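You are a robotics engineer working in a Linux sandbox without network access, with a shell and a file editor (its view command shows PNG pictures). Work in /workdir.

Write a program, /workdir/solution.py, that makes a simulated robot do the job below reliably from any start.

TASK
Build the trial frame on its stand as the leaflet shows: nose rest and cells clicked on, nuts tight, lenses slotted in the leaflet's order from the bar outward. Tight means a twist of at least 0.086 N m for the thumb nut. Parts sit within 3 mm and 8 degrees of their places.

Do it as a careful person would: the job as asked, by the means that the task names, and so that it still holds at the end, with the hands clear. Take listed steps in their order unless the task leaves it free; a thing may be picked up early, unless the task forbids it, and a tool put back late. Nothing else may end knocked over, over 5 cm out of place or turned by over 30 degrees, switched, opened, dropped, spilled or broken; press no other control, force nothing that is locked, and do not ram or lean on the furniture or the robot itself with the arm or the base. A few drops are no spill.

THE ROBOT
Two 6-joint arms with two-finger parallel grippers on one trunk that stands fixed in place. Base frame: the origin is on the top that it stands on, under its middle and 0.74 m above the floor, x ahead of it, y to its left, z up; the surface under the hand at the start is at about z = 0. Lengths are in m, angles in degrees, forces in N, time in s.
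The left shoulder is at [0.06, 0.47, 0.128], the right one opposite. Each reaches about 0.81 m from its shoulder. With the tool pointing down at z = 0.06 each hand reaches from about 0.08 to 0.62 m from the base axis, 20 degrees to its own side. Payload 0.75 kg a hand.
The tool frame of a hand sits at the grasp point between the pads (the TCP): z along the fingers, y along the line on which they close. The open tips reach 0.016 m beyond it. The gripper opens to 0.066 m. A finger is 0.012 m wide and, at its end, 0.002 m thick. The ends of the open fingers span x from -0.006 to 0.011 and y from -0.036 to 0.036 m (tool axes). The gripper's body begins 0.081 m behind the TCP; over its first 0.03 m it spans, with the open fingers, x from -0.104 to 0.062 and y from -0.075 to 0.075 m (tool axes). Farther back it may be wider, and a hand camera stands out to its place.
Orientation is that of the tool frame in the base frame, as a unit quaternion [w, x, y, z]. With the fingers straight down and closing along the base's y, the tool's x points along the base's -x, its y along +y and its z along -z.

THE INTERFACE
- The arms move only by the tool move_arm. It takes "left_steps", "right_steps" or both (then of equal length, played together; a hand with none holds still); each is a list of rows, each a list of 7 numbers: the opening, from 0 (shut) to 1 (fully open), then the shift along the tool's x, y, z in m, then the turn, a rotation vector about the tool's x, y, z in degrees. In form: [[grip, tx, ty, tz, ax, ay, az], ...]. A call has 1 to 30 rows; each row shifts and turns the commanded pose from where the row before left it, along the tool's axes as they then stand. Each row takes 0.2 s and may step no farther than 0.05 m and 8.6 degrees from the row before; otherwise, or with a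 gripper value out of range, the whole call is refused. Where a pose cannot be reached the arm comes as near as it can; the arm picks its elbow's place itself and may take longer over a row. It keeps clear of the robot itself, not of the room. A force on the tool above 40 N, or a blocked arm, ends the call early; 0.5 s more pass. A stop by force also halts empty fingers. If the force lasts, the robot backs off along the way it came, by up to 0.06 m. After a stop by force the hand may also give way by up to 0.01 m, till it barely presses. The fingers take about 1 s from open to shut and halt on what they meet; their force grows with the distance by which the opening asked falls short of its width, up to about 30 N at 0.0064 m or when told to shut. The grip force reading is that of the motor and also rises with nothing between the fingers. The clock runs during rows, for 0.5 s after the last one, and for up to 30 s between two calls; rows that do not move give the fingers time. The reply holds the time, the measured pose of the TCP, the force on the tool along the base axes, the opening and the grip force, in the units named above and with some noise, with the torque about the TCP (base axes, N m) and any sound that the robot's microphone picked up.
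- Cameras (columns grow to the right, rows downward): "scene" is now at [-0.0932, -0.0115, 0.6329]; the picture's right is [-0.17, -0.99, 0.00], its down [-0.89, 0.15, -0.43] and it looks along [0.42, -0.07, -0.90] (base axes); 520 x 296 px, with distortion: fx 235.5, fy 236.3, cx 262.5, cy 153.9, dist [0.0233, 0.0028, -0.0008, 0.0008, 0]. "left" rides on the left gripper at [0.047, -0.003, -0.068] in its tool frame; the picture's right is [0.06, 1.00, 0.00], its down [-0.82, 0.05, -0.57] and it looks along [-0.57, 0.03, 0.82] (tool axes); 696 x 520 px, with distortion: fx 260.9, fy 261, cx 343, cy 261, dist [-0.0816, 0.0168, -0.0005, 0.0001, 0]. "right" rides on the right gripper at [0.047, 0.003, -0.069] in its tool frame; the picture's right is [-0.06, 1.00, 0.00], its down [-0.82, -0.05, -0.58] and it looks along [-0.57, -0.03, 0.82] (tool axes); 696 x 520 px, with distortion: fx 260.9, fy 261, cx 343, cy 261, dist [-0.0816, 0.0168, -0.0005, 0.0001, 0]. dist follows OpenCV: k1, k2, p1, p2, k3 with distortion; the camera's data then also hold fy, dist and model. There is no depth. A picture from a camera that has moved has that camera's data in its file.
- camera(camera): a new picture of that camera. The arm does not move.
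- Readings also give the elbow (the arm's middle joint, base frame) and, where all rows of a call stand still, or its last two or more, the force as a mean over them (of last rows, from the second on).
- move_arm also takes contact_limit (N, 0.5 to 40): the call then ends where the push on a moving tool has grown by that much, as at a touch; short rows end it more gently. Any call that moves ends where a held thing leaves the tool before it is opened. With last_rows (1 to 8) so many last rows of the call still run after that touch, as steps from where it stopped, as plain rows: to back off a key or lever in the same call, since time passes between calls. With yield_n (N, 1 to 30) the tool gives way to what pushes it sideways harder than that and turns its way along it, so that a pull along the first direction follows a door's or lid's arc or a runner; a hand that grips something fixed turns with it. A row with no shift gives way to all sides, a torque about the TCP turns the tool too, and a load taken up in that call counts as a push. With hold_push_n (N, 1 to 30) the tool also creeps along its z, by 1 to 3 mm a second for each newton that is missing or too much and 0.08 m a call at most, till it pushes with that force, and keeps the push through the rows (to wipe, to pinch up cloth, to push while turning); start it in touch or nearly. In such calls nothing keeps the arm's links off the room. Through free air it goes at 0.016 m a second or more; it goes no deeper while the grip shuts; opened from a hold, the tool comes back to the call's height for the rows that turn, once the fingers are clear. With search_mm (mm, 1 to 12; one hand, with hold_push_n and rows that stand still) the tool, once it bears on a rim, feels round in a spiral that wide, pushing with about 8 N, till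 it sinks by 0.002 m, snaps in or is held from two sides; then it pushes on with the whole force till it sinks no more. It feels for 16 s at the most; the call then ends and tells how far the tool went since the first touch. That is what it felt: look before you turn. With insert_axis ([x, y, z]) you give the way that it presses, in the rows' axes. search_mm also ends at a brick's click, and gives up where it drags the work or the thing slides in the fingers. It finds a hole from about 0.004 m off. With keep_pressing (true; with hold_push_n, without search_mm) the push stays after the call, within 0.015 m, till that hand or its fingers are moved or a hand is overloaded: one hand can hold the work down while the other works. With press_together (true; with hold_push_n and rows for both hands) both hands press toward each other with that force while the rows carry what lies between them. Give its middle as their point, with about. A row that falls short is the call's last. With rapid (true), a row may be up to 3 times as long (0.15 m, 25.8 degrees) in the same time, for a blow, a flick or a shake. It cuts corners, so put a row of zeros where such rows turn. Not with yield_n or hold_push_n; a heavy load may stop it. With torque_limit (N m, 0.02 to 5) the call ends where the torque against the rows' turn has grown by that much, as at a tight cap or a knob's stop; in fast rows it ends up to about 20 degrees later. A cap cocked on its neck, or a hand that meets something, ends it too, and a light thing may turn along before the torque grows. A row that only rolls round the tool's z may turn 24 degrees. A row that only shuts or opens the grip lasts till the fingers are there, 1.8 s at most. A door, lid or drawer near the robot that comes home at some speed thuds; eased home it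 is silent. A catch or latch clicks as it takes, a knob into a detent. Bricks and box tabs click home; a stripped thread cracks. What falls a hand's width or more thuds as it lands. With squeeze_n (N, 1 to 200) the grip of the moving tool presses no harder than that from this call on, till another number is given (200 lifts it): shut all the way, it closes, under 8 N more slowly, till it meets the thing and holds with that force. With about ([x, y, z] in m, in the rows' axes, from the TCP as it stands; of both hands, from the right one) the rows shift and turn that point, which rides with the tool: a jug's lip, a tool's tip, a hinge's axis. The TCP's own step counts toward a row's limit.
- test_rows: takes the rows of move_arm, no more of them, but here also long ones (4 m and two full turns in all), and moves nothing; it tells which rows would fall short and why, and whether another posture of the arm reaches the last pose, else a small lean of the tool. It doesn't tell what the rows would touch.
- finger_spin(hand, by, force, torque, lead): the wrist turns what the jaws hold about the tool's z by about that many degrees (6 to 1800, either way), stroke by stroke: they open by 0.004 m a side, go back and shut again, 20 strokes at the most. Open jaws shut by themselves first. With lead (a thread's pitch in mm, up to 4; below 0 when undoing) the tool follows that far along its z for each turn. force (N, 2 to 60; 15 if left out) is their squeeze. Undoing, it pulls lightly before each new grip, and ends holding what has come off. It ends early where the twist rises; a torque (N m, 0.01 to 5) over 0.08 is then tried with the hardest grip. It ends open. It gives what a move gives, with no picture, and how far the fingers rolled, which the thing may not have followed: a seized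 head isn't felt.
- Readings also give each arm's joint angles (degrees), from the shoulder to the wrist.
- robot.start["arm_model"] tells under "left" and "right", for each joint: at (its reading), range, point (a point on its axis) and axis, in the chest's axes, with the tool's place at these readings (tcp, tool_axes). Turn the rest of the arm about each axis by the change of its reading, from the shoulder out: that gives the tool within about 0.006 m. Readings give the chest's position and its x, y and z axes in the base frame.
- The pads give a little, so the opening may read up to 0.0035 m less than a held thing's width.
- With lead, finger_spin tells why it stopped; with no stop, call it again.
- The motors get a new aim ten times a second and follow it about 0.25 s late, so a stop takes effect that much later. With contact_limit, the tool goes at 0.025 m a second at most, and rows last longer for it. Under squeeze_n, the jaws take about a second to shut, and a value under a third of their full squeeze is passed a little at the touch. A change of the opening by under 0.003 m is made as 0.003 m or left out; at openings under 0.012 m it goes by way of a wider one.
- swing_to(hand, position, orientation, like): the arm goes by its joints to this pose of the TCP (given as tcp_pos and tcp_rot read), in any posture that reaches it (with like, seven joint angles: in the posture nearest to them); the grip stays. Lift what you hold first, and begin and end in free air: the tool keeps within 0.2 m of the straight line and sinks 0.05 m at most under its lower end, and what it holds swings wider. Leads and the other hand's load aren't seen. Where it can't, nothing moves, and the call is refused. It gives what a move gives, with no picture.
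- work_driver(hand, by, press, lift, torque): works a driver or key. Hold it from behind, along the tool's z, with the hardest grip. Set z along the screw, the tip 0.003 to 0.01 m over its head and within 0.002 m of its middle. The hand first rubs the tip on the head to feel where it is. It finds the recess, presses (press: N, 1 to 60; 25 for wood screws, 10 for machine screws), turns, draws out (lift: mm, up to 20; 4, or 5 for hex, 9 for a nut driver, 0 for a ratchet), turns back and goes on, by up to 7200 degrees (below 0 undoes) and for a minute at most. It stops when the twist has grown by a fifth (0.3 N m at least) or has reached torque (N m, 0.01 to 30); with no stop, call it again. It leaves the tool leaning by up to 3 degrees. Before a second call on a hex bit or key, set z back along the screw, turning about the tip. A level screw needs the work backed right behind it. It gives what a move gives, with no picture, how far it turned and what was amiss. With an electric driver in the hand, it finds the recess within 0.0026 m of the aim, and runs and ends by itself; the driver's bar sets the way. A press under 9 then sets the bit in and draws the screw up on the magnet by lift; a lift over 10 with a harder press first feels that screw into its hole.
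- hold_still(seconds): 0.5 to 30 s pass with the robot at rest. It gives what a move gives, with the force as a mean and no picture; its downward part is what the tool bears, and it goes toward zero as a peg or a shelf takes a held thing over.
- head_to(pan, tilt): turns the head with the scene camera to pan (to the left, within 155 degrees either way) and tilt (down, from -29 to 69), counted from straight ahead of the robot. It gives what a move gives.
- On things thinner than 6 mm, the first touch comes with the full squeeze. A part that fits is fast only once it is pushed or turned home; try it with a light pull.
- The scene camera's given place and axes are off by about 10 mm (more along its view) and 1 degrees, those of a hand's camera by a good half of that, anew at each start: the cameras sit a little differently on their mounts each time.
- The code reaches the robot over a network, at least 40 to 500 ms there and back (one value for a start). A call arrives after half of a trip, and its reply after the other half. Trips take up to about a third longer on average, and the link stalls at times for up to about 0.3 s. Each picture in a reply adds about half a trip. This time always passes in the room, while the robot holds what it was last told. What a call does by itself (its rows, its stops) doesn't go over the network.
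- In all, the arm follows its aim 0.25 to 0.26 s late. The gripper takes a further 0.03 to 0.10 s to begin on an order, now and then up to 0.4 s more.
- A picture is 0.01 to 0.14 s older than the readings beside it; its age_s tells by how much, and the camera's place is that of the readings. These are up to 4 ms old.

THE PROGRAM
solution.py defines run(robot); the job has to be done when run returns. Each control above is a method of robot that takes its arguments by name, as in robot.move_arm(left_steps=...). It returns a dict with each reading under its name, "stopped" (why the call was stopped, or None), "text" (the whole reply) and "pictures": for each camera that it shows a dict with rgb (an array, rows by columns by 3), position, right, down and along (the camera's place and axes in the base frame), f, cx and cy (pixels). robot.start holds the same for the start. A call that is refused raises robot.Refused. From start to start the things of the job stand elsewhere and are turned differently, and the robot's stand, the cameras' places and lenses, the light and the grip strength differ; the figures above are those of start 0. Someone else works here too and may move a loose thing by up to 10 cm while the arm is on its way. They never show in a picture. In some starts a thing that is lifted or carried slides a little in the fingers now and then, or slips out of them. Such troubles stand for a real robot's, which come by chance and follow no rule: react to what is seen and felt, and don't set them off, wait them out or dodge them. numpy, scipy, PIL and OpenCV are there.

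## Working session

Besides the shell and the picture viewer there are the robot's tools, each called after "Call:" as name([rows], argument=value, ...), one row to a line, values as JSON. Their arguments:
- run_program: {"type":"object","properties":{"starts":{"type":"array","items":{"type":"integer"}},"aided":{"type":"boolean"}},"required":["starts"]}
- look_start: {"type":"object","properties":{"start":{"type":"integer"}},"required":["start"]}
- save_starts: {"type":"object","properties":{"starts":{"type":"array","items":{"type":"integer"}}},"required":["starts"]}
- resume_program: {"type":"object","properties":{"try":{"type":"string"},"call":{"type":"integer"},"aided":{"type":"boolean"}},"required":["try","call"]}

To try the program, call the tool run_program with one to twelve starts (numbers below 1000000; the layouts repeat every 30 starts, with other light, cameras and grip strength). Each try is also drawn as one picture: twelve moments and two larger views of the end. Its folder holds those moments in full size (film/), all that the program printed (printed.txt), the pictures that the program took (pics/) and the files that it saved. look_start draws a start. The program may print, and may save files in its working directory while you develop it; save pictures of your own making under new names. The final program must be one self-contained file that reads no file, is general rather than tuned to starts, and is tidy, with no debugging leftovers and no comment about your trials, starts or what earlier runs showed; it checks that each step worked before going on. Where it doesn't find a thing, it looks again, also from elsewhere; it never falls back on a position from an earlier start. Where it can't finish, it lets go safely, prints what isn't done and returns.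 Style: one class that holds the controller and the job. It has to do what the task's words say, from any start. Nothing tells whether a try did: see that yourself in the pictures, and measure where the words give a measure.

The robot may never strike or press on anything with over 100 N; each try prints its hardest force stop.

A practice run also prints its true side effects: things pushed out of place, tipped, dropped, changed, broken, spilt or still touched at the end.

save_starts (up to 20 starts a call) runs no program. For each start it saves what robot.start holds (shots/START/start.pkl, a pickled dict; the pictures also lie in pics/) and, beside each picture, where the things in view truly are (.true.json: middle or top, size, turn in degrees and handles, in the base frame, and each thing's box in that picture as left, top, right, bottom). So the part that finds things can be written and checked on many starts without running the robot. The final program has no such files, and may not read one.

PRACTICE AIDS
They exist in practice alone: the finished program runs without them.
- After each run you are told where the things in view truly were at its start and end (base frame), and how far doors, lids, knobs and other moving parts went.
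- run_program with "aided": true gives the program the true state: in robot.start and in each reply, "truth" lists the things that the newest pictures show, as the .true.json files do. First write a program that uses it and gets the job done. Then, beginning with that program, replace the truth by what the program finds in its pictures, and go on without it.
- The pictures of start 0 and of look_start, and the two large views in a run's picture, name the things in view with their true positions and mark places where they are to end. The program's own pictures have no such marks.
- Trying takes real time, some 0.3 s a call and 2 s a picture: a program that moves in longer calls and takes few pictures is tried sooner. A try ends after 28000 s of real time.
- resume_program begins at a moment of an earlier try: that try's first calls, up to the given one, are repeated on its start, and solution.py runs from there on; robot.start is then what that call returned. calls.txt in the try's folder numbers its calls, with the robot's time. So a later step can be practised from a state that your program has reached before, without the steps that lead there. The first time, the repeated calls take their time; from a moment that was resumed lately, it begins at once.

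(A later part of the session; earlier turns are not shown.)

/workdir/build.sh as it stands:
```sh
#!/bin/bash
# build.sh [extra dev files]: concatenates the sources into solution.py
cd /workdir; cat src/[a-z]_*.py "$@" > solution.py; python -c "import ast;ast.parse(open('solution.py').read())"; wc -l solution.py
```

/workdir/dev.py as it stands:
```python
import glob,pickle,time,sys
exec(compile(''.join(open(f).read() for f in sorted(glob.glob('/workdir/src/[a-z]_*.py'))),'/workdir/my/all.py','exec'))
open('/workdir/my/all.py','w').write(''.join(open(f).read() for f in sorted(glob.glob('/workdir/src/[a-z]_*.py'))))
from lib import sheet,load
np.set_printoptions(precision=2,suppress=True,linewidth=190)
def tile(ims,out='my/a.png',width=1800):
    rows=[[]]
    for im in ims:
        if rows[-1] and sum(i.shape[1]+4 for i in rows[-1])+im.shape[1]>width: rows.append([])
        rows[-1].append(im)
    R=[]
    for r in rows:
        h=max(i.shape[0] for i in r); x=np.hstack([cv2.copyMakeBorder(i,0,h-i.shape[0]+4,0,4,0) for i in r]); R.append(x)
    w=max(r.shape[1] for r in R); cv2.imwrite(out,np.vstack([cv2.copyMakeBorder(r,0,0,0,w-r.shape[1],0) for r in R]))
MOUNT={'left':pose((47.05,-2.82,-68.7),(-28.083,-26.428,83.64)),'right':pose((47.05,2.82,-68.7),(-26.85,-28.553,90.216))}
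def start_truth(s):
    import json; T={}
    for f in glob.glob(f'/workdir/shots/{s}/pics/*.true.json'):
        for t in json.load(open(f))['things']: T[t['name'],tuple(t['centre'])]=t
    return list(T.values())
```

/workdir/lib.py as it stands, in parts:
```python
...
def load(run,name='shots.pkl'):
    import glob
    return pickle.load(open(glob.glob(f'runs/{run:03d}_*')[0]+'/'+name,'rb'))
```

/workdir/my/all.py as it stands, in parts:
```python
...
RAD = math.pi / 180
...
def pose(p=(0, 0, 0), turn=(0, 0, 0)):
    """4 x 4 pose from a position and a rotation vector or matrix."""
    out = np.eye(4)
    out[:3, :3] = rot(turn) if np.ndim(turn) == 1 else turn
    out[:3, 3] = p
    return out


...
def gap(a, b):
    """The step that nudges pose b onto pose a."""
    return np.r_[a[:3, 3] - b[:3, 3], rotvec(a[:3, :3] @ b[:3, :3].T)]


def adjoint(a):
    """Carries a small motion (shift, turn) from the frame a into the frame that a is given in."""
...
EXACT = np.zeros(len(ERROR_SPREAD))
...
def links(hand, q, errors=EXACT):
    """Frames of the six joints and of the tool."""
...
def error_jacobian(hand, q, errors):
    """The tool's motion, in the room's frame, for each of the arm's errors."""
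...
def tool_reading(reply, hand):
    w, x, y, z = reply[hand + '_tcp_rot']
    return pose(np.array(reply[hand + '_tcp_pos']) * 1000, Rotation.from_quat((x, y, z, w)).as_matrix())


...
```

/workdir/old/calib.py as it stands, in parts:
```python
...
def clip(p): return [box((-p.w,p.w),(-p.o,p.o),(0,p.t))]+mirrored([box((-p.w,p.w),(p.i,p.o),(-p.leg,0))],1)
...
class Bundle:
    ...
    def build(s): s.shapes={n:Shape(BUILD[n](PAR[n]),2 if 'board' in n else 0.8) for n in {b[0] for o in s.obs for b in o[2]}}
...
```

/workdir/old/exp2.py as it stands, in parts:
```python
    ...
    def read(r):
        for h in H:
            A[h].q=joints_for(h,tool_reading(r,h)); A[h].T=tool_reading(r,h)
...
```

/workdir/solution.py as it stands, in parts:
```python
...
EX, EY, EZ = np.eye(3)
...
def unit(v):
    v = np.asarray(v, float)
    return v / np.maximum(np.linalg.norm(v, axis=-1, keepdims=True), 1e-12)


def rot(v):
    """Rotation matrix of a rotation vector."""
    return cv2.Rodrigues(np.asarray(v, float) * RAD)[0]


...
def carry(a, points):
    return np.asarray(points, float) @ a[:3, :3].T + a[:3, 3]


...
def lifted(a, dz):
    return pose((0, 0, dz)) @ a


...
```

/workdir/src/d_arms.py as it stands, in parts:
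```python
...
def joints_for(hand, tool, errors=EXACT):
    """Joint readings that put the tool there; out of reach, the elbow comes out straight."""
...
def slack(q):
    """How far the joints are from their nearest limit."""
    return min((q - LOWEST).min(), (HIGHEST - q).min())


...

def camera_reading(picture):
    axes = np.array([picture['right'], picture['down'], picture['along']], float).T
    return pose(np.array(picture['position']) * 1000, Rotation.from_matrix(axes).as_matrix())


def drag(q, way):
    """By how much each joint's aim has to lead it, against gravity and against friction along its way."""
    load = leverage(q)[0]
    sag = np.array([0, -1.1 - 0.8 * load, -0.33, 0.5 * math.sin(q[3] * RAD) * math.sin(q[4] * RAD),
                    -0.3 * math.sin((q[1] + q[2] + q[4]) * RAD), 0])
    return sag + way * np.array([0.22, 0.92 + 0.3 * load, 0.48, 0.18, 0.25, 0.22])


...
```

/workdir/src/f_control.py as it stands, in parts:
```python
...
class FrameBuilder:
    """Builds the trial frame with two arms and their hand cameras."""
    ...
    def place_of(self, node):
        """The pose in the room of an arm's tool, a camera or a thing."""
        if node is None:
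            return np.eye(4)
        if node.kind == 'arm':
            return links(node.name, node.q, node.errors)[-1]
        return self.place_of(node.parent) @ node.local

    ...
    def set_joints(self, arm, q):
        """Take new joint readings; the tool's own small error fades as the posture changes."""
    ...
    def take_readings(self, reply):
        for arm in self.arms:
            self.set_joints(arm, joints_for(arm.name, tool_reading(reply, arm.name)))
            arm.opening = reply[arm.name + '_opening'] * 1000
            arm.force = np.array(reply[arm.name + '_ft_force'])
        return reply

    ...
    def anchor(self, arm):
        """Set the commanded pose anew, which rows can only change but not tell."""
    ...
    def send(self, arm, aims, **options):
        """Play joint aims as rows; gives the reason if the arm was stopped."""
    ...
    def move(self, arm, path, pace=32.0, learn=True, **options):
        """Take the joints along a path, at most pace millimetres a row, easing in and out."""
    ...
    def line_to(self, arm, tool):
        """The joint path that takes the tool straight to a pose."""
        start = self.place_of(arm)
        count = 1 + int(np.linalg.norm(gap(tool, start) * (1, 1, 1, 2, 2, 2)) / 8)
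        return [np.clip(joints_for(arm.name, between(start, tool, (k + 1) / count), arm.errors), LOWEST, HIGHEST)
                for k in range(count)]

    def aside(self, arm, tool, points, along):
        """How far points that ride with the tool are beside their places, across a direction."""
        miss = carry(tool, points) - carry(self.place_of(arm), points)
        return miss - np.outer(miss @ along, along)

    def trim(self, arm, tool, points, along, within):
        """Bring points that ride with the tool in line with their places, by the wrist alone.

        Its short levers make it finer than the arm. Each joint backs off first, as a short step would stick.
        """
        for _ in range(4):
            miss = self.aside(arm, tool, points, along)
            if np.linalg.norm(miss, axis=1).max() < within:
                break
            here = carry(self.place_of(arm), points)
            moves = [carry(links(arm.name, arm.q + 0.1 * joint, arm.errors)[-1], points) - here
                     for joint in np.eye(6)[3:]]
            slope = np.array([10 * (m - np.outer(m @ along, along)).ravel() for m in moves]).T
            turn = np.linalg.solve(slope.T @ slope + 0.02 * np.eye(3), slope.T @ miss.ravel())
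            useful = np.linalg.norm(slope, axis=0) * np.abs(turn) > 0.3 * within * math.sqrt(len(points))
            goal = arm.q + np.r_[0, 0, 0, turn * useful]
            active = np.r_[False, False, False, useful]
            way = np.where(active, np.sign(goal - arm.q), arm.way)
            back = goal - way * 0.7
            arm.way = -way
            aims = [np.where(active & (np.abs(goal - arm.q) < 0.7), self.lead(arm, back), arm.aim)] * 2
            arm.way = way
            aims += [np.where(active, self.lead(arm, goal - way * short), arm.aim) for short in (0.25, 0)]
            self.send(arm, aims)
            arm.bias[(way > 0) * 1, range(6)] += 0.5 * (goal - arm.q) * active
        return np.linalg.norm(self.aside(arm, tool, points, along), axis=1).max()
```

```bash
cd /workdir && cat > t1.py <<'E'
from dev import *
L=pickle.load(open('runs/015_start2/log.pkl','rb'))
a0=L[0][1]; j0=np.array(L[4][2]['left_joint angles'])
for tag,aim,r in L:
    q=np.delete(r['left_joint angles'],2); T=tool_reading(r,'left'); J=error_jacobian('left',q,EXACT)[:,:6]
    J=adjoint(pose(-T[:3,3]))@J; tau=-(J[:3].T@np.array(r['left_ft_force'])/RAD/1000+J[3:].T@np.array(r['left_torque']))
    print(tag[:5].ljust(5),'%5.2f'%(aim-a0).sum(),'|',*['%4.1f'%x for x in np.delete(r['left_joint angles']-j0,2)],'|',*['%5.2f'%x for x in tau])
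E
python t1.py
```

```text
swing  0.00 | -0.3 -0.6  0.7  0.4 -0.2  0.0 |  0.50 -1.20 -2.78 -0.27 -2.08  0.01
hold   0.00 | -0.1 -0.2  0.2  0.0 -0.1  0.0 |  0.98 -0.69 -2.05  0.03 -1.61  0.02
hold   0.00 | -0.1 -0.1  0.1  0.0 -0.1  0.0 |  0.89 -0.70 -1.66  0.01 -1.25 -0.02
hold   0.00 | -0.1 -0.1  0.0  0.0  0.0  0.0 |  0.04 -0.35 -0.98 -0.17 -0.77 -0.04
hold   0.00 |  0.0  0.0  0.0  0.0  0.0  0.0 |  0.40  0.01 -0.82  0.02 -0.81 -0.00
row4   0.15 |  0.0  0.0  0.0  0.0  0.0  0.0 |  0.44  0.10 -0.72  0.05 -0.75 -0.03
row4   0.30 |  0.0  0.0  0.0  0.0  0.0  0.0 | -0.04  0.37  0.28 -0.01  0.07  0.03
row4   0.15 |  0.0  0.0  0.0  0.0  0.0  0.0 | -0.26  0.40  0.35 -0.02  0.13  0.02
row4   0.00 |  0.0  0.0  0.0  0.0  0.0 -0.1 |  0.68 -0.02 -0.97  0.07 -0.97 -0.06
row4  -0.15 |  0.0  0.0  0.0 -0.1  0.0 -0.1 |  0.12  0.06 -0.87 -0.08 -0.87  0.01
row4  -0.30 |  0.0  0.1 -0.3 -0.1  0.1 -0.1 |  1.20 -1.53 -3.04 -0.11 -2.18 -0.02
row4  -0.15 |  0.0  0.1 -0.3 -0.1  0.1 -0.1 |  0.12  0.82  0.39  0.13 -0.12  0.04
row4   0.00 |  0.0  0.2 -0.3 -0.1  0.1 -0.1 | -0.06  0.91  1.14  0.15  0.58 -0.03
row2   0.20 |  0.0  0.2 -0.2 -0.1  0.1 -0.1 | -0.25  1.08  1.34  0.13  0.69 -0.01
row2   0.40 |  0.0  0.2  0.2 -0.2 -0.1 -0.1 | -0.41  0.58  0.68 -0.06  0.38  0.04
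row2   0.20 |  0.0  0.2  0.2 -0.2  0.0 -0.1 |  0.82 -1.21 -2.07 -0.09 -1.31 -0.01
row2   0.00 |  0.0  0.2  0.2 -0.2  0.1 -0.1 |  0.08 -0.37 -1.08 -0.14 -1.02 -0.02
row2  -0.20 |  0.0  0.2  0.1 -0.2  0.1 -0.1 |  0.59 -1.22 -2.41 -0.16 -1.80 -0.02
row2  -0.40 |  0.0  0.2 -0.2 -0.2  0.1 -0.1 |  0.96 -1.12 -2.44 -0.00 -1.78  0.03
row2  -0.20 |  0.0  0.2 -0.2 -0.2  0.1 -0.1 |  0.15  0.32  0.19  0.08 -0.10  0.02
row2   0.00 |  0.0  0.3 -0.2  0.0  0.1 -0.2 |  0.68 -1.53 -2.74 -0.19 -1.84 -0.01
row1   0.30 |  0.0  0.3 -0.2  0.0  0.0 -0.2 | -0.18  1.05  1.06  0.12  0.37  0.03
row1   0.60 |  0.0  0.4 -0.2 -0.1 -0.1 -0.2 | -0.03  0.05 -1.21 -0.16 -1.27  0.00
row1   0.30 |  0.0  0.5 -0.2  0.0  0.3 -0.3 |  0.58 -1.56 -2.68 -0.19 -1.74  0.02
row1   0.00 |  0.0  0.5 -0.3  0.0  0.3 -0.3 |  0.62 -1.03 -2.47 -0.15 -1.92 -0.02
row1  -0.30 |  0.0  0.5 -0.5  0.0  0.3 -0.3 |  0.10 -1.51 -2.46 -0.36 -1.59 -0.03
row1  -0.60 |  0.0  0.5 -0.5  0.0  0.4 -0.3 | -0.39  0.76  1.34  0.12  0.84 -0.01
row1  -0.30 |  0.0  0.5 -0.5  0.0  0.3 -0.3 |  0.14  0.25  0.18  0.10  0.03 -0.03
row1   0.00 |  0.0  0.5 -0.3  0.0  0.0 -0.3 | -0.00  0.76  1.48  0.24  1.01  0.01
row3   0.15 |  0.0  0.5 -0.3  0.0  0.0 -0.3 | -0.24  0.84  1.47  0.18  0.95  0.00
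row3   0.30 |  0.0  0.5 -0.1  0.0  0.0 -0.1 |  0.15  0.99  1.85  0.39  1.24  0.04
row3   0.15 |  0.0  0.5 -0.1  0.0 -0.1 -0.1 | -0.18  0.85  1.72  0.20  1.20  0.05
row3   0.00 |  0.0  0.5  0.0  0.0 -0.1 -0.1 | -0.84  0.68  1.37 -0.03  0.94  0.04
row3  -0.15 |  0.0  0.5  0.0  0.0 -0.1 -0.1 | -0.48  0.96  1.45  0.09  0.82  0.02
row3  -0.30 |  0.0  0.5  0.0  0.0 -0.1 -0.2 | -0.21  0.29  0.13 -0.05 -0.06 -0.03
row3  -0.15 |  0.0  0.5  0.0  0.0 -0.1 -0.2 |  0.09  0.58  0.59  0.16  0.25 -0.01
row3   0.00 |  0.0  0.5  0.0  0.0 -0.1 -0.2 | -0.50  0.69  1.25  0.04  0.79  0.02
row0   0.15 |  0.0  0.5  0.1  0.0 -0.2 -0.2 |  0.02  0.53  0.43  0.09  0.11  0.03
row0   0.30 |  0.0  0.5  0.1  0.0 -0.2 -0.1 |  0.99 -0.13  0.15  0.40  0.20 -0.00
row0   0.15 |  0.0  0.5  0.1  0.0 -0.2 -0.1 | -0.14  0.67  1.54  0.23  1.11  0.03
row0   0.00 |  0.0  0.5  0.1  0.0 -0.2 -0.1 | -0.13  0.19  0.49  0.04  0.38  0.02
row0  -0.15 |  0.0  0.4  0.2  0.0 -0.2 -0.1 | -0.36  1.19  2.29  0.27  1.55 -0.01
row0  -0.30 | -0.1  0.5  0.2  0.0 -0.2 -0.1 | -0.10  0.02  0.21 -0.03  0.23 -0.03
row0  -0.15 | -0.2  0.5  0.2  0.0 -0.2  0.0 |  0.38 -0.35 -0.54  0.05 -0.29  0.02
row0   0.00 | -0.2  0.4  0.2  0.0 -0.2  0.0 | -0.37  0.84  1.62  0.11  1.15  0.02
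swg4   0.15 | -0.1  0.4  0.2 -0.1  0.1  0.0 |  0.67 -1.10 -1.94 -0.16 -1.26 -0.03
swg4   0.30 | -0.1  0.5  0.1 -0.1  0.2  0.0 |  0.64 -0.96 -1.67 -0.10 -1.07 -0.02
swg4   0.15 | -0.1  0.5  0.1 -0.1  0.2  0.0 |  0.11 -1.38 -1.83 -0.29 -0.98 -0.00
swg4   0.00 | -0.1  0.5 -0.2 -0.1  0.3  0.0 |  1.18 -0.97 -2.67 -0.02 -2.08 -0.01
swg4  -0.15 | -0.1  0.5 -0.2 -0.1  0.2 -0.2 |  0.25  0.13  0.08  0.09 -0.11 -0.02
swg4  -0.30 | -0.1  0.5 -0.2 -0.1  0.2 -0.2 | -0.39 -0.13 -0.24 -0.18 -0.28 -0.02
swg4  -0.15 | -0.1  0.5 -0.2 -0.1  0.2 -0.2 |  0.20 -0.26 -0.21  0.02 -0.14 -0.02
swg4   0.00 | -0.1  0.5 -0.2 -0.1  0.1 -0.2 | -0.86  0.66  0.78 -0.13  0.32  0.04
swg2   0.20 | -0.1  0.5 -0.2 -0.1  0.0 -0.2 |  0.03 -0.33 -0.38 -0.06 -0.14  0.02
swg2   0.40 | -0.1  0.5  0.0 -0.1  0.0 -0.2 | -0.90  1.17  1.91 -0.04  1.27  0.01
swg2   0.20 | -0.1  0.5  0.0 -0.1  0.0 -0.2 | -0.21 -0.18 -0.30 -0.15 -0.17 -0.02
swg2   0.00 |  0.0  0.5  0.0 -0.1  0.0 -0.2 |  0.24 -0.06 -0.12  0.06 -0.14 -0.01
swg2  -0.20 |  0.0  0.5 -0.1 -0.1  0.0 -0.2 |  0.47 -0.47 -1.10 -0.00 -0.81  0.01
swg2  -0.40 |  0.0  0.5 -0.6 -0.1  0.3 -0.2 |  1.06 -0.80 -2.18  0.02 -1.70 -0.00
swg2  -0.20 |  0.0  0.5 -0.5 -0.1  0.3 -0.2 |  0.03  0.29  0.10  0.05 -0.16 -0.02
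swg2   0.00 |  0.0  0.5 -0.2 -0.1  0.0 -0.1 | -0.38  1.17  1.84  0.18  1.15  0.02
swg1   0.30 |  0.0  0.5 -0.2 -0.1  0.0 -0.1 | -0.61  0.69  0.94 -0.14  0.52  0.02
swg1   0.60 |  0.0  0.6 -0.2  0.0  0.3 -0.2 |  0.28 -1.70 -3.12 -0.35 -2.13 -0.01
swg1   0.30 |  0.0  0.6 -0.3 -0.1  0.3 -0.2 |  1.07 -1.55 -2.70 -0.12 -1.78 -0.02
swg1   0.00 |  0.0  0.6 -0.3 -0.1  0.3 -0.2 |  0.53 -0.69 -1.05  0.02 -0.71 -0.02
swg1  -0.30 |  0.0  0.6 -0.2  0.0  0.1 -0.2 | -0.71  0.88  2.10  0.09  1.59  0.02
swg1  -0.60 |  0.0  0.6 -0.2  0.0  0.1 -0.2 | -0.19 -1.04 -0.87 -0.22 -0.20 -0.01
swg1  -0.30 |  0.0  0.6 -0.2  0.0  0.0 -0.2 |  0.04  0.84  1.86  0.35  1.31  0.00
swg1   0.00 |  0.0  0.6 -0.1  0.0  0.0 -0.2 |  0.20  0.46  0.96  0.20  0.68 -0.02
swg3   0.15 |  0.0  0.6 -0.1  0.0  0.0 -0.2 | -0.31  0.69  1.13  0.08  0.72  0.02
swg3   0.30 |  0.0  0.6 -0.1  0.0  0.0 -0.2 |  0.18 -0.17  0.04  0.09  0.07  0.01
swg3   0.15 |  0.0  0.6 -0.1  0.0  0.0 -0.2 | -0.14  0.82  1.20  0.17  0.71 -0.01
swg3   0.00 |  0.0  0.6  0.0  0.0  0.0 -0.2 | -0.43  0.60  1.11  0.05  0.75 -0.01
swg3  -0.15 |  0.0  0.6  0.0  0.0  0.0 -0.2 | -0.22  0.72  0.98  0.14  0.52 -0.02
swg3  -0.30 |  0.0  0.5  0.0  0.0  0.0 -0.2 | -0.49  0.29  0.78 -0.08  0.59 -0.03
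swg3  -0.15 |  0.0  0.5  0.0  0.0  0.0 -0.2 | -0.38  0.19  0.41 -0.05  0.28  0.00
swg3   0.00 |  0.0  0.5  0.0  0.0  0.0 -0.2 | -0.35  0.45  0.74  0.03  0.47  0.02
swg0   0.15 |  0.0  0.5  0.0  0.0  0.0 -0.1 |  0.17 -0.09 -0.13  0.02 -0.08  0.01
swg0   0.30 |  0.1  0.5  0.0  0.0  0.0  0.0 | -0.06  0.06  0.20 -0.00  0.18  0.02
swg0   0.15 |  0.1  0.5  0.0  0.0  0.0  0.0 |  0.18 -0.82 -1.39 -0.20 -0.88 -0.00
swg0   0.00 |  0.1  0.5  0.0  0.0  0.0 -0.1 |  0.14 -0.42 -0.54 -0.03 -0.32 -0.02
swg0  -0.15 |  0.0  0.5  0.0  0.0  0.0 -0.1 | -0.64  0.41  1.10 -0.06  0.83  0.03
swg0  -0.30 | -0.1  0.5  0.0  0.0  0.0 -0.1 | -0.06  0.22  0.05 -0.03 -0.05  0.02
swg0  -0.15 | -0.1  0.5  0.0  0.0  0.0 -0.1 | -0.28  0.68  0.81  0.01  0.40 -0.01
swg0   0.00 | -0.1  0.5  0.0  0.0  0.0 -0.1 | -0.43 -0.57 -1.13 -0.31 -0.82  0.00
```

```bash
cd /workdir && cat > t1.py <<'E'
from dev import *
from scipy.optimize import least_squares
L=pickle.load(open('runs/015_start2/log.pkl','rb'))
def fused(r,h='left'):
    j=np.delete(r[h+'_joint angles'],2); T=tool_reading(r,h); e=np.array(r[h+'_elbow'])*1000
    def f(q):
        F=links(h,q); return np.r_[(q-j)/0.035,gap(F[-1],T)/(.05,.05,.05,.04,.04,.04),(F[2][:3,3]-e)/0.1]
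    s=least_squares(f,j); return s.x,s.fun
a0=L[0][1]; R=[]
for tag,aim,r in L[:48]:
    q,res=fused(r); R.append(res); T=tool_reading(r,'left'); J=error_jacobian('left',q,EXACT)[:,:6]
    J=adjoint(pose(-T[:3,3]))@J; tf=-J[:3].T@np.array(r['left_ft_force'])/RAD/1000; tt=-J[3:].T@np.array(r['left_torque'])
    print(tag[:5].ljust(5),'%5.2f'%(aim-a0).sum(),'| q',*['%5.2f'%x for x in q-a0],'| F',*['%5.2f'%x for x in tf[:3]],'| T',*['%5.2f'%x for x in tt[3:]],'| pitch aim-cmd %.2f'%(q[4]+tt[4]/0.65-aim[4]))
print(np.mean(R,0),np.std(R,0))
E
python t1.py
```

```text
swing  0.00 | q -0.29 -0.03  1.28  0.66 -0.37  0.12 | F  0.55 -1.33 -2.92 | T -0.02  0.14  0.00 | pitch aim-cmd -0.15
hold   0.00 | q -0.12  0.39  0.68  0.20 -0.17  0.09 | F  1.06 -0.86 -2.22 | T -0.02  0.19  0.02 | pitch aim-cmd 0.12
hold   0.00 | q -0.09  0.42  0.60  0.18 -0.18  0.10 | F  0.91 -0.80 -1.76 | T -0.05  0.10 -0.01 | pitch aim-cmd -0.02
hold   0.00 | q -0.07  0.46  0.53  0.20 -0.16  0.10 | F  0.03 -0.44 -1.07 | T -0.02  0.08 -0.04 | pitch aim-cmd -0.03
hold   0.00 | q -0.04  0.60  0.38  0.16 -0.05  0.11 | F  0.43 -0.07 -0.90 | T -0.02  0.09  0.00 | pitch aim-cmd 0.09
row4   0.15 | q -0.04  0.60  0.38  0.16 -0.05  0.11 | F  0.45 -0.02 -0.85 | T  0.00  0.12 -0.03 | pitch aim-cmd -0.02
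row4   0.30 | q -0.04  0.61  0.39  0.16 -0.06  0.11 | F -0.02  0.40  0.31 | T -0.07 -0.02  0.03 | pitch aim-cmd -0.39
row4   0.15 | q -0.03  0.61  0.42  0.17 -0.04  0.12 | F -0.24  0.39  0.34 | T -0.01  0.02  0.02 | pitch aim-cmd -0.17
row4   0.00 | q -0.02  0.62  0.43  0.12 -0.05  0.07 | F  0.65 -0.09 -1.05 | T -0.02  0.06 -0.05 | pitch aim-cmd 0.05
row4  -0.15 | q  0.00  0.62  0.44  0.10 -0.07  0.04 | F  0.17 -0.05 -0.98 | T -0.01  0.12  0.01 | pitch aim-cmd 0.26
row4  -0.30 | q -0.01  0.71  0.22  0.11 -0.05  0.01 | F  1.24 -1.68 -3.20 | T -0.04  0.16 -0.02 | pitch aim-cmd 0.50
row4  -0.15 | q -0.01  0.70  0.22  0.10 -0.07  0.02 | F  0.13  0.89  0.46 | T -0.02 -0.07  0.04 | pitch aim-cmd -0.02
row4   0.00 | q -0.01  0.73  0.22  0.11 -0.05  0.02 | F -0.13  1.00  1.23 | T -0.02 -0.11 -0.04 | pitch aim-cmd -0.21
row2   0.20 | q -0.01  0.73  0.29  0.11 -0.07  0.03 | F -0.30  1.18  1.44 | T -0.02 -0.11 -0.01 | pitch aim-cmd -0.24
row2   0.40 | q -0.00  0.73  0.73  0.00 -0.23  0.01 | F -0.36  0.55  0.65 | T -0.05  0.04  0.04 | pitch aim-cmd -0.17
row2   0.20 | q -0.00  0.74  0.74  0.01 -0.11 -0.00 | F  0.88 -1.41 -2.27 | T -0.03  0.21 -0.01 | pitch aim-cmd 0.20
row2   0.00 | q  0.00  0.74  0.72  0.01 -0.06 -0.00 | F  0.00 -0.20 -0.91 | T -0.01 -0.19 -0.02 | pitch aim-cmd -0.34
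row2  -0.20 | q  0.01  0.84  0.53 -0.02  0.05 -0.02 | F  0.56 -1.20 -2.38 | T  0.02 -0.03 -0.02 | pitch aim-cmd -0.00
row2  -0.40 | q  0.03  0.84  0.25 -0.01  0.06  0.03 | F  1.04 -1.26 -2.57 | T  0.03  0.16  0.03 | pitch aim-cmd 0.30
row2  -0.20 | q  0.02  0.84  0.22  0.01  0.02  0.03 | F  0.10  0.50  0.37 | T -0.04 -0.19  0.02 | pitch aim-cmd -0.27
row2   0.00 | q  0.02  0.85  0.22  0.20  0.07 -0.07 | F  0.73 -1.71 -2.92 | T  0.03  0.18 -0.01 | pitch aim-cmd 0.35
row1   0.30 | q -0.00  0.87  0.25  0.15 -0.06 -0.07 | F -0.22  1.23  1.24 | T -0.04 -0.19  0.02 | pitch aim-cmd -0.35
row1   0.60 | q  0.01  0.93  0.35  0.11 -0.17 -0.10 | F -0.01  0.00 -1.26 | T  0.01  0.05  0.00 | pitch aim-cmd -0.09
row1   0.30 | q  0.01  1.10  0.27  0.17  0.14 -0.18 | F  0.67 -1.75 -2.87 | T  0.04  0.21  0.02 | pitch aim-cmd 0.46
row1   0.00 | q  0.04  1.13  0.11  0.10  0.22 -0.14 | F  0.63 -1.11 -2.55 | T  0.02  0.08 -0.02 | pitch aim-cmd 0.34
row1  -0.30 | q  0.03  1.13 -0.05  0.13  0.25 -0.14 | F  0.13 -1.67 -2.62 | T  0.02  0.17 -0.03 | pitch aim-cmd 0.51
row1  -0.60 | q  0.02  1.09 -0.02  0.16  0.23 -0.21 | F -0.46  0.94  1.51 | T  0.04 -0.18 -0.01 | pitch aim-cmd -0.05
row1  -0.30 | q  0.01  1.08 -0.01  0.15  0.14 -0.20 | F  0.11  0.25  0.18 | T  0.02 -0.01 -0.03 | pitch aim-cmd 0.12
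row1   0.00 | q -0.01  1.07  0.22  0.13 -0.15 -0.21 | F -0.05  0.91  1.64 | T -0.00 -0.16  0.01 | pitch aim-cmd -0.41
row3   0.15 | q -0.02  1.09  0.23  0.15 -0.14 -0.18 | F -0.29  0.98  1.61 | T  0.02 -0.15  0.00 | pitch aim-cmd -0.37
row3   0.30 | q  0.00  1.07  0.37  0.13 -0.14  0.01 | F  0.12  1.18  2.04 | T  0.01 -0.19  0.04 | pitch aim-cmd -0.44
row3   0.15 | q  0.01  1.06  0.43  0.14 -0.17  0.02 | F -0.19  1.04  1.91 | T -0.04 -0.18  0.05 | pitch aim-cmd -0.44
row3   0.00 | q  0.01  1.06  0.49  0.14 -0.20  0.04 | F -0.85  0.83  1.52 | T  0.02 -0.15  0.04 | pitch aim-cmd -0.43
row3  -0.15 | q  0.02  1.07  0.51  0.15 -0.22  0.05 | F -0.53  1.15  1.65 | T  0.00 -0.20  0.02 | pitch aim-cmd -0.54
row3  -0.30 | q  0.02  1.08  0.52  0.14 -0.24 -0.07 | F -0.25  0.32  0.16 | T  0.00 -0.03 -0.03 | pitch aim-cmd -0.30
row3  -0.15 | q  0.02  1.07  0.52  0.14 -0.23 -0.07 | F  0.07  0.62  0.63 | T  0.02 -0.04 -0.01 | pitch aim-cmd -0.29
row3   0.00 | q  0.01  1.08  0.53  0.14 -0.25 -0.07 | F -0.54  0.86  1.41 | T -0.00 -0.17  0.02 | pitch aim-cmd -0.51
row0   0.15 | q  0.01  1.06  0.60  0.13 -0.31 -0.07 | F  0.03  0.59  0.50 | T -0.02 -0.06  0.03 | pitch aim-cmd -0.39
row0   0.30 | q  0.02  1.06  0.59  0.15 -0.31  0.05 | F  0.96 -0.05  0.23 | T  0.03 -0.08 -0.00 | pitch aim-cmd -0.44
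row0   0.15 | q  0.02  1.02  0.67  0.17 -0.37  0.06 | F -0.17  0.85  1.72 | T  0.02 -0.18  0.03 | pitch aim-cmd -0.64
row0   0.00 | q  0.01  1.01  0.70  0.18 -0.38  0.01 | F -0.12  0.23  0.54 | T -0.00 -0.04  0.02 | pitch aim-cmd -0.44
row0  -0.15 | q -0.01  0.98  0.75  0.15 -0.37  0.05 | F -0.44  1.38  2.49 | T  0.03 -0.21 -0.01 | pitch aim-cmd -0.70
row0  -0.30 | q -0.15  1.02  0.74  0.17 -0.35  0.05 | F -0.11 -0.03  0.16 | T -0.01  0.04 -0.03 | pitch aim-cmd -0.28
row0  -0.15 | q -0.17  1.02  0.74  0.20 -0.33  0.09 | F  0.44 -0.44 -0.64 | T -0.00  0.11  0.02 | pitch aim-cmd -0.15
row0   0.00 | q -0.17  1.01  0.76  0.21 -0.34  0.09 | F -0.38  0.92  1.70 | T -0.03 -0.08  0.02 | pitch aim-cmd -0.46
swg4   0.15 | q -0.14  1.00  0.74  0.17 -0.01  0.13 | F  0.70 -1.29 -2.12 | T -0.06  0.18 -0.03 | pitch aim-cmd 0.11
swg4   0.30 | q -0.13  1.04  0.65  0.14  0.04  0.13 | F  0.68 -1.11 -1.83 | T -0.04  0.16 -0.01 | pitch aim-cmd -0.01
swg4   0.15 | q -0.11  1.03  0.63  0.14  0.05  0.13 | F  0.17 -1.54 -2.00 | T -0.00  0.18  0.00 | pitch aim-cmd 0.17
[ 0.04 -0.72 -0.14 -0.66 -0.42  0.61 -0.03  0.16  0.11 -0.16  0.95 -0.62  1.   -1.85  0.98] [0.61 1.05 1.54 1.05 1.31 0.6  0.43 0.57 0.69 1.13 0.97 0.74 2.68 3.09 3.46]
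```

```bash
cd /workdir
python - <<'E'
s=open('/workdir/src/d_arms.py').read()
s=s.replace('''def camera_reading(picture):''','''def joint_reading(reply, hand):
    """The joints' angles, refined by the tool's pose, which is read more finely."""
    q = np.delete(reply[hand + '_joint angles'], 2)
    tool = links(hand, q)[-1]
    weight = np.array([1, 1, 1, 1.3, 1.3, 1.3])
    slope = (adjoint(pose(-tool[:3, 3])) @ error_jacobian(hand, q, EXACT)[:, :6]) * weight[:, None]
    miss = gap(tool_reading(reply, hand), tool) * weight
    return q + np.linalg.solve(slope.T @ slope + np.eye(6), slope.T @ miss)


def camera_reading(picture):''')
open('/workdir/src/d_arms.py','w').write(s)
s=open('/workdir/src/f_control.py').read()
s=s.replace("self.set_joints(arm, joints_for(arm.name, tool_reading(reply, arm.name)))","self.set_joints(arm, joint_reading(reply, arm.name))")
s=s[:s.index('    def trim(')]
open('/workdir/src/f_control.py','w').write(s)
E
cat > x_trim.py <<'E'

import pickle,os
def run(robot):
    B=FrameBuilder(robot); V=int(os.getcwd().split('start')[-1]); rng=np.random.default_rng(3); log=[]
    for a in B.arms: B.anchor(a)
    B.move(B.arms[1],[np.array([10.,-20,100,0,90,10])]); a=B.arms[0]; P=np.array([[0,0,20.],[0,0,20]])
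    for i in range(14):
        while True:
            yaw=rng.uniform(-180,180); T=pose((rng.uniform(230,340),rng.uniform(-60,90),130),rot((0,0,yaw))@rot((0,rng.choice([0,0,15,-15,30,-30]),0))@np.diag([-1.,1,-1]))
            if slack(joints_for('left',T))>5 and slack(joints_for('left',lifted(T,30)))>5: break
        def rec(tag):
            m=B.aside(a,T,P,EZ)[0]; r=unit(T[:3,3]*(1,1,0)-(60,470,0)); log.append((i,tag,m@r,m@np.cross(EZ,r),B.place_of(a)[2,3]-T[2,3]-tag,a.q.copy(),a.force))
        B.move(a,[joints_for('left',lifted(T,30))]); B.move(a,B.line_to(a,lifted(T,16)),8); rec(16)
        off=np.zeros(3); last=16; pitch=np.array([0,1,1,0,1,0],bool); dq=joints_for('left',lifted(T,0))-joints_for('left',lifted(T,16))
        for z in(11.5,7.5,3.5,0,-4,-8):
            err=carry(lifted(T,last),P[0])-carry(B.place_of(a),P[0]); err[2]*=0.3
            if V!=0 and z>=0: off+=err*(0.5 if V in(2,4,6) else 0.85)
            goal=joints_for('left',pose(off)@lifted(T,z)); prev=joints_for('left',pose(off)@lifted(T,last))
            need=joints_for('left',pose(err)@lifted(B.place_of(a),z-last))-a.q
            if V in(1,2,5,6): way=np.where(np.abs(need)>0.04,np.sign(need),0)
            else: way=np.where(np.abs(need)>0.04,np.sign(need),a.way)
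            if V in(5,6): way=np.clip(need/0.08,-1,1)
            if V==0 or z<0: way=np.where(pitch,way,a.way*(V==0))
            keep=a.bias[(a.way>0)*1,range(6)] if z==11.5 else keep
            a.way=way; aims=[q+drag(q,way)+keep for q in((prev+goal*2)/3,goal)]
            B.send(a,aims); rec(z); last=z
    pickle.dump(log,open('log.pkl','wb'))
E
./build.sh x_trim.py
```

```text
946 solution.py
```

Call:
run_program(starts=[0,1,2,3,4,5,6])

```text
start 0: the program ran to its end; ended at 211 s after 121 calls; force stops 0; side effects: none; picture: runs/016_start0/film.png
truly, at the start (base frame, m): trial frame stand middle [0.295, 0.013, 0.041], turned 15.0 degrees; bridge bar middle [0.382, -0.227, 0.032], turned -91.0 degrees; side arm middle [0.325, 0.34, 0.033], turned -88.0 degrees; side arm middle [0.326, 0.302, 0.033], turned -88.0 degrees; minus sphere lens middle [0.312, -0.224, 0.038], turned -91.0 degrees; plus sphere lens middle [0.253, -0.16, 0.038], turned -91.0 degrees; minus cylinder lens middle [0.25, -0.284, 0.038], turned -91.0 degrees; plus cylinder lens middle [0.313, -0.162, 0.038], turned -91.0 degrees; filter lens middle [0.252, -0.222, 0.038], turned -91.0 degrees; prism lens middle [0.31, -0.286, 0.038], turned -91.0 degrees; nose rest middle [0.23, 0.168, 0.012], turned 170.0 degrees; lens cell middle [0.397, 0.207, 0.042], turned -88.0 degrees; thumb nut middle [0.24, 0.238, 0.014], turned -47.0 degrees; lens cell middle [0.304, 0.175, 0.028], turned -19.0 degrees; thumb nut middle [0.386, 0.257, 0.014], turned -19.0 degrees; trial lens board middle [0.32, -0.226, 0.012], turned -91.0 degrees
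truly, at the end (base frame, m): trial frame stand middle [0.295, 0.013, 0.041], turned 15.0 degrees; bridge bar middle [0.382, -0.227, 0.032], turned -91.0 degrees; side arm middle [0.325, 0.34, 0.033], turned -88.0 degrees; side arm middle [0.326, 0.302, 0.033], turned -88.0 degrees; minus sphere lens middle [0.312, -0.224, 0.038], turned -91.0 degrees; plus sphere lens middle [0.253, -0.16, 0.038], turned -91.0 degrees; minus cylinder lens middle [0.25, -0.284, 0.038], turned -91.0 degrees; plus cylinder lens middle [0.313, -0.162, 0.038], turned -91.0 degrees; filter lens middle [0.252, -0.222, 0.038], turned -91.0 degrees; prism lens middle [0.31, -0.286, 0.038], turned -91.0 degrees; nose rest middle [0.23, 0.168, 0.012], turned 170.0 degrees; lens cell middle [0.397, 0.207, 0.042], turned -88.0 degrees; thumb nut middle [0.24, 0.238, 0.014], turned -47.0 degrees; lens cell middle [0.304, 0.175, 0.028], turned -19.0 degrees; thumb nut middle [0.386, 0.257, 0.014], turned -19.0 degrees; trial lens board middle [0.32, -0.226, 0.012], turned -91.0 degrees

start 1: the program ran to its end; ended at 220 s after 121 calls; force stops 0; side effects: none; picture: runs/016_start1/film.png
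truly, at the start (base frame, m): trial frame stand middle [0.244, -0.026, 0.041], turned -12.0 degrees; bridge bar middle [0.367, -0.31, 0.032], turned -109.0 degrees; side arm middle [0.321, 0.283, 0.033], turned -90.0 degrees; side arm middle [0.321, 0.245, 0.033], turned -90.0 degrees; minus sphere lens middle [0.301, -0.286, 0.038], turned -109.0 degrees; plus sphere lens middle [0.264, -0.208, 0.038], turned -109.0 degrees; minus cylinder lens middle [0.225, -0.326, 0.038], turned -109.0 degrees; plus cylinder lens middle [0.321, -0.227, 0.038], turned -109.0 degrees; filter lens middle [0.244, -0.267, 0.038], turned -109.0 degrees; prism lens middle [0.282, -0.345, 0.038], turned -109.0 degrees; nose rest middle [0.398, 0.201, 0.016], turned 69.0 degrees; lens cell middle [0.427, 0.125, 0.018], turned 141.0 degrees; thumb nut middle [0.21, 0.174, 0.007], turned 89.0 degrees; lens cell middle [0.323, 0.148, 0.042], turned -90.0 degrees; thumb nut middle [0.252, 0.115, 0.014], turned 147.0 degrees; frame parts board middle [0.322, 0.203, 0.035], turned -90.0 degrees
truly, at the end (base frame, m): trial frame stand middle [0.244, -0.026, 0.041], turned -12.0 degrees; bridge bar middle [0.367, -0.31, 0.032], turned -109.0 degrees; side arm middle [0.321, 0.283, 0.033], turned -90.0 degrees; side arm middle [0.321, 0.245, 0.033], turned -90.0 degrees; minus sphere lens middle [0.301, -0.286, 0.038], turned -109.0 degrees; plus sphere lens middle [0.264, -0.208, 0.038], turned -109.0 degrees; minus cylinder lens middle [0.225, -0.326, 0.038], turned -109.0 degrees; plus cylinder lens middle [0.321, -0.227, 0.038], turned -109.0 degrees; filter lens middle [0.244, -0.267, 0.038], turned -109.0 degrees; prism lens middle [0.282, -0.345, 0.038], turned -109.0 degrees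; nose rest middle [0.398, 0.201, 0.016], turned 69.0 degrees; lens cell middle [0.427, 0.125, 0.018], turned 141.0 degrees; thumb nut middle [0.21, 0.174, 0.007], turned 89.0 degrees; lens cell middle [0.323, 0.148, 0.042], turned -90.0 degrees; thumb nut middle [0.252, 0.115, 0.014], turned 147.0 degrees; frame parts board middle [0.322, 0.203, 0.035], turned -90.0 degrees

start 2: the program ran to its end; ended at 233 s after 121 calls; force stops 0; side effects: none; picture: runs/016_start2/film.png
truly, at the start (base frame, m): trial frame stand middle [0.344, 0.017, 0.041], turned 77.0 degrees; bridge bar middle [0.379, -0.24, 0.032], turned -96.0 degrees; side arm middle [0.3, 0.327, 0.033], turned -86.0 degrees; side arm middle [0.303, 0.289, 0.033], turned -86.0 degrees; minus sphere lens middle [0.31, -0.231, 0.038], turned -96.0 degrees; plus sphere lens middle [0.256, -0.163, 0.038], turned -96.0 degrees; minus cylinder lens middle [0.244, -0.287, 0.038], turned -96.0 degrees; plus cylinder lens middle [0.316, -0.169, 0.038], turned -96.0 degrees; filter lens middle [0.25, -0.225, 0.038], turned -96.0 degrees; prism lens middle [0.303, -0.293, 0.038], turned -96.0 degrees; nose rest middle [0.225, 0.214, 0.016], turned -176.0 degrees; lens cell middle [0.379, 0.198, 0.042], turned -86.0 degrees; thumb nut middle [0.374, 0.248, 0.014], turned 131.0 degrees; lens cell middle [0.313, 0.193, 0.042], turned -86.0 degrees; thumb nut middle [0.317, 0.254, 0.014], turned 43.0 degrees; trial lens board middle [0.317, -0.234, 0.012], turned -96.0 degrees
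truly, at the end (base frame, m): trial frame stand middle [0.344, 0.017, 0.041], turned 77.0 degrees; bridge bar middle [0.379, -0.24, 0.032], turned -96.0 degrees; side arm middle [0.3, 0.327, 0.033], turned -86.0 degrees; side arm middle [0.303, 0.289, 0.033], turned -86.0 degrees; minus sphere lens middle [0.31, -0.231, 0.038], turned -96.0 degrees; plus sphere lens middle [0.256, -0.163, 0.038], turned -96.0 degrees; minus cylinder lens middle [0.244, -0.287, 0.038], turned -96.0 degrees; plus cylinder lens middle [0.316, -0.169, 0.038], turned -96.0 degrees; filter lens middle [0.25, -0.225, 0.038], turned -96.0 degrees; prism lens middle [0.303, -0.293, 0.038], turned -96.0 degrees; nose rest middle [0.225, 0.214, 0.016], turned -176.0 degrees; lens cell middle [0.379, 0.198, 0.042], turned -86.0 degrees; thumb nut middle [0.374, 0.248, 0.014], turned 131.0 degrees; lens cell middle [0.313, 0.193, 0.042], turned -86.0 degrees; thumb nut middle [0.317, 0.254, 0.014], turned 43.0 degrees; trial lens board middle [0.317, -0.234, 0.012], turned -96.0 degrees

start 3: the program ran to its end; ended at 200 s after 121 calls; force stops 0; side effects: none; picture: runs/016_start3/film.png
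truly, at the start (base frame, m): trial frame stand middle [0.345, 0.017, 0.041], turned 74.0 degrees; bridge bar middle [0.394, -0.225, 0.032], turned -96.0 degrees; side arm middle [0.321, 0.333, 0.033], turned -90.0 degrees; side arm middle [0.321, 0.295, 0.033], turned -90.0 degrees; minus sphere lens middle [0.325, -0.216, 0.038], turned -96.0 degrees; plus sphere lens middle [0.271, -0.148, 0.038], turned -96.0 degrees; minus cylinder lens middle [0.258, -0.271, 0.038], turned -96.0 degrees; plus cylinder lens middle [0.331, -0.154, 0.038], turned -96.0 degrees; filter lens middle [0.265, -0.21, 0.038], turned -96.0 degrees; prism lens middle [0.318, -0.277, 0.038], turned -96.0 degrees; nose rest middle [0.193, 0.207, 0.009], turned -168.0 degrees; lens cell middle [0.38, 0.158, 0.02], turned -88.0 degrees; thumb nut middle [0.247, 0.251, 0.014], turned -90.0 degrees; lens cell middle [0.3, 0.198, 0.028], turned -170.0 degrees; thumb nut middle [0.344, 0.264, 0.014], turned -164.0 degrees; trial lens board middle [0.332, -0.219, 0.012], turned -96.0 degrees
truly, at the end (base frame, m): trial frame stand middle [0.345, 0.017, 0.041], turned 74.0 degrees; bridge bar middle [0.394, -0.225, 0.032], turned -96.0 degrees; side arm middle [0.321, 0.333, 0.033], turned -90.0 degrees; side arm middle [0.321, 0.295, 0.033], turned -90.0 degrees; minus sphere lens middle [0.325, -0.216, 0.038], turned -96.0 degrees; plus sphere lens middle [0.271, -0.148, 0.038], turned -96.0 degrees; minus cylinder lens middle [0.258, -0.271, 0.038], turned -96.0 degrees; plus cylinder lens middle [0.331, -0.154, 0.038], turned -96.0 degrees; filter lens middle [0.265, -0.21, 0.038], turned -96.0 degrees; prism lens middle [0.318, -0.277, 0.038], turned -96.0 degrees; nose rest middle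 [0.193, 0.207, 0.009], turned -168.0 degrees; lens cell middle [0.38, 0.158, 0.02], turned -88.0 degrees; thumb nut middle [0.247, 0.251, 0.014], turned -90.0 degrees; lens cell middle [0.3, 0.198, 0.028], turned -170.0 degrees; thumb nut middle [0.344, 0.264, 0.014], turned -164.0 degrees; trial lens board middle [0.332, -0.219, 0.012], turned -96.0 degrees

start 4: the program ran to its end; ended at 207 s after 121 calls; force stops 0; side effects: none; picture: runs/016_start4/film.png
truly, at the start (base frame, m): trial frame stand middle [0.237, 0.022, 0.041], turned -158.0 degrees; bridge bar middle [0.378, -0.246, 0.032], turned -99.0 degrees; side arm middle [0.321, 0.333, 0.033], turned -90.0 degrees; side arm middle [0.321, 0.295, 0.033], turned -90.0 degrees; minus sphere lens middle [0.309, -0.233, 0.038], turned -99.0 degrees; plus sphere lens middle [0.26, -0.162, 0.038], turned -99.0 degrees; minus cylinder lens middle [0.24, -0.284, 0.038], turned -99.0 degrees; plus cylinder lens middle [0.32, -0.171, 0.038], turned -99.0 degrees; filter lens middle [0.25, -0.223, 0.038], turned -99.0 degrees; prism lens middle [0.299, -0.294, 0.038], turned -99.0 degrees; nose rest middle [0.334, 0.17, 0.016], turned -41.0 degrees; lens cell middle [0.392, 0.234, 0.028], turned 113.0 degrees; thumb nut middle [0.253, 0.231, 0.014], turned 8.0 degrees; lens cell middle [0.327, 0.242, 0.028], turned -93.0 degrees; thumb nut middle [0.223, 0.288, 0.014], turned 118.0 degrees; frame parts board middle [0.322, 0.253, 0.035], turned -90.0 degrees
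truly, at the end (base frame, m): trial frame stand middle [0.237, 0.022, 0.041], turned -158.0 degrees; bridge bar middle [0.378, -0.246, 0.032], turned -99.0 degrees; side arm middle [0.321, 0.333, 0.033], turned -90.0 degrees; side arm middle [0.321, 0.295, 0.033], turned -90.0 degrees; minus sphere lens middle [0.309, -0.233, 0.038], turned -99.0 degrees; plus sphere lens middle [0.26, -0.162, 0.038], turned -99.0 degrees; minus cylinder lens middle [0.24, -0.284, 0.038], turned -99.0 degrees; plus cylinder lens middle [0.32, -0.171, 0.038], turned -99.0 degrees; filter lens middle [0.25, -0.223, 0.038], turned -99.0 degrees; prism lens middle [0.299, -0.294, 0.038], turned -99.0 degrees; nose rest middle [0.334, 0.17, 0.016], turned -41.0 degrees; lens cell middle [0.392, 0.234, 0.028], turned 113.0 degrees; thumb nut middle [0.253, 0.231, 0.014], turned 8.0 degrees; lens cell middle [0.327, 0.242, 0.028], turned -93.0 degrees; thumb nut middle [0.223, 0.288, 0.014], turned 118.0 degrees; trial lens board middle [0.317, -0.236, 0.012], turned -99.0 degrees

start 5: the program ran to its end; ended at 202 s after 121 calls; force stops 0; side effects: none; picture: runs/016_start5/film.png
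truly, at the start (base frame, m): trial frame stand middle [0.257, 0.024, 0.041], turned -172.0 degrees; bridge bar middle [0.381, -0.223, 0.032], turned -99.0 degrees; side arm middle [0.321, 0.333, 0.033], turned -90.0 degrees; side arm middle [0.321, 0.295, 0.033], turned -90.0 degrees; minus sphere lens middle [0.312, -0.21, 0.038], turned -99.0 degrees; plus sphere lens middle [0.263, -0.139, 0.038], turned -99.0 degrees; minus cylinder lens middle [0.243, -0.261, 0.038], turned -99.0 degrees; plus cylinder lens middle [0.322, -0.148, 0.038], turned -99.0 degrees; filter lens middle [0.253, -0.2, 0.038], turned -99.0 degrees; prism lens middle [0.302, -0.271, 0.038], turned -99.0 degrees; nose rest middle [0.215, 0.214, 0.012], turned -163.0 degrees; lens cell middle [0.389, 0.198, 0.042], turned -90.0 degrees; thumb nut middle [0.276, 0.142, 0.007], turned 0.0 degrees; lens cell middle [0.323, 0.198, 0.042], turned -90.0 degrees; thumb nut middle [0.254, 0.243, 0.014], turned -76.0 degrees; trial lens board middle [0.32, -0.213, 0.012], turned -99.0 degrees
truly, at the end (base frame, m): trial frame stand middle [0.257, 0.024, 0.041], turned -172.0 degrees; bridge bar middle [0.381, -0.223, 0.032], turned -99.0 degrees; side arm middle [0.321, 0.333, 0.033], turned -90.0 degrees; side arm middle [0.321, 0.295, 0.033], turned -90.0 degrees; minus sphere lens middle [0.312, -0.21, 0.038], turned -99.0 degrees; plus sphere lens middle [0.263, -0.139, 0.038], turned -99.0 degrees; minus cylinder lens middle [0.243, -0.261, 0.038], turned -99.0 degrees; plus cylinder lens middle [0.322, -0.148, 0.038], turned -99.0 degrees; filter lens middle [0.253, -0.2, 0.038], turned -99.0 degrees; prism lens middle [0.302, -0.271, 0.038], turned -99.0 degrees; nose rest middle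 [0.215, 0.214, 0.012], turned -163.0 degrees; lens cell middle [0.389, 0.198, 0.042], turned -90.0 degrees; thumb nut middle [0.276, 0.142, 0.007], turned 0.0 degrees; lens cell middle [0.323, 0.198, 0.042], turned -90.0 degrees; thumb nut middle [0.254, 0.243, 0.014], turned -76.0 degrees; trial lens board middle [0.32, -0.213, 0.012], turned -99.0 degrees

start 6: the program ran to its end; ended at 198 s after 121 calls; force stops 0; side effects: none; picture: runs/016_start6/film.png
truly, at the start (base frame, m): trial frame stand middle [0.241, -0.077, 0.041], turned 155.0 degrees; bridge bar middle [0.379, -0.347, 0.032], turned -107.0 degrees; side arm middle [0.313, 0.24, 0.033], turned 80.0 degrees; side arm middle [0.327, 0.197, 0.033], turned -94.0 degrees; minus sphere lens middle [0.313, -0.325, 0.038], turned -107.0 degrees; plus sphere lens middle [0.273, -0.248, 0.038], turned -107.0 degrees; minus cylinder lens middle [0.238, -0.367, 0.038], turned -107.0 degrees; plus cylinder lens middle [0.331, -0.266, 0.038], turned -107.0 degrees; filter lens middle [0.255, -0.308, 0.038], turned -107.0 degrees; prism lens middle [0.295, -0.384, 0.038], turned -107.0 degrees; nose rest middle [0.396, 0.029, 0.012], turned -73.0 degrees; lens cell middle [0.405, 0.14, 0.028], turned 6.0 degrees; thumb nut middle [0.344, 0.158, 0.014], turned -77.0 degrees; lens cell middle [0.323, 0.1, 0.042], turned -94.0 degrees; thumb nut middle [0.4, 0.079, 0.014], turned 32.0 degrees; frame parts board middle [0.326, 0.155, 0.035], turned -94.0 degrees
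truly, at the end (base frame, m): trial frame stand middle [0.241, -0.077, 0.041], turned 155.0 degrees; bridge bar middle [0.379, -0.347, 0.032], turned -107.0 degrees; side arm middle [0.313, 0.24, 0.033], turned 80.0 degrees; side arm middle [0.327, 0.197, 0.033], turned -94.0 degrees; minus sphere lens middle [0.313, -0.325, 0.038], turned -107.0 degrees; plus sphere lens middle [0.273, -0.248, 0.038], turned -107.0 degrees; minus cylinder lens middle [0.238, -0.367, 0.038], turned -107.0 degrees; plus cylinder lens middle [0.331, -0.266, 0.038], turned -107.0 degrees; filter lens middle [0.255, -0.308, 0.038], turned -107.0 degrees; prism lens middle [0.295, -0.384, 0.038], turned -107.0 degrees; nose rest middle [0.396, 0.029, 0.012], turned -73.0 degrees; lens cell middle [0.405, 0.14, 0.028], turned 6.0 degrees; thumb nut middle [0.344, 0.158, 0.014], turned -77.0 degrees; lens cell middle [0.323, 0.1, 0.042], turned -94.0 degrees; thumb nut middle [0.4, 0.079, 0.014], turned 32.0 degrees; frame parts board middle [0.326, 0.155, 0.035], turned -94.0 degrees
```

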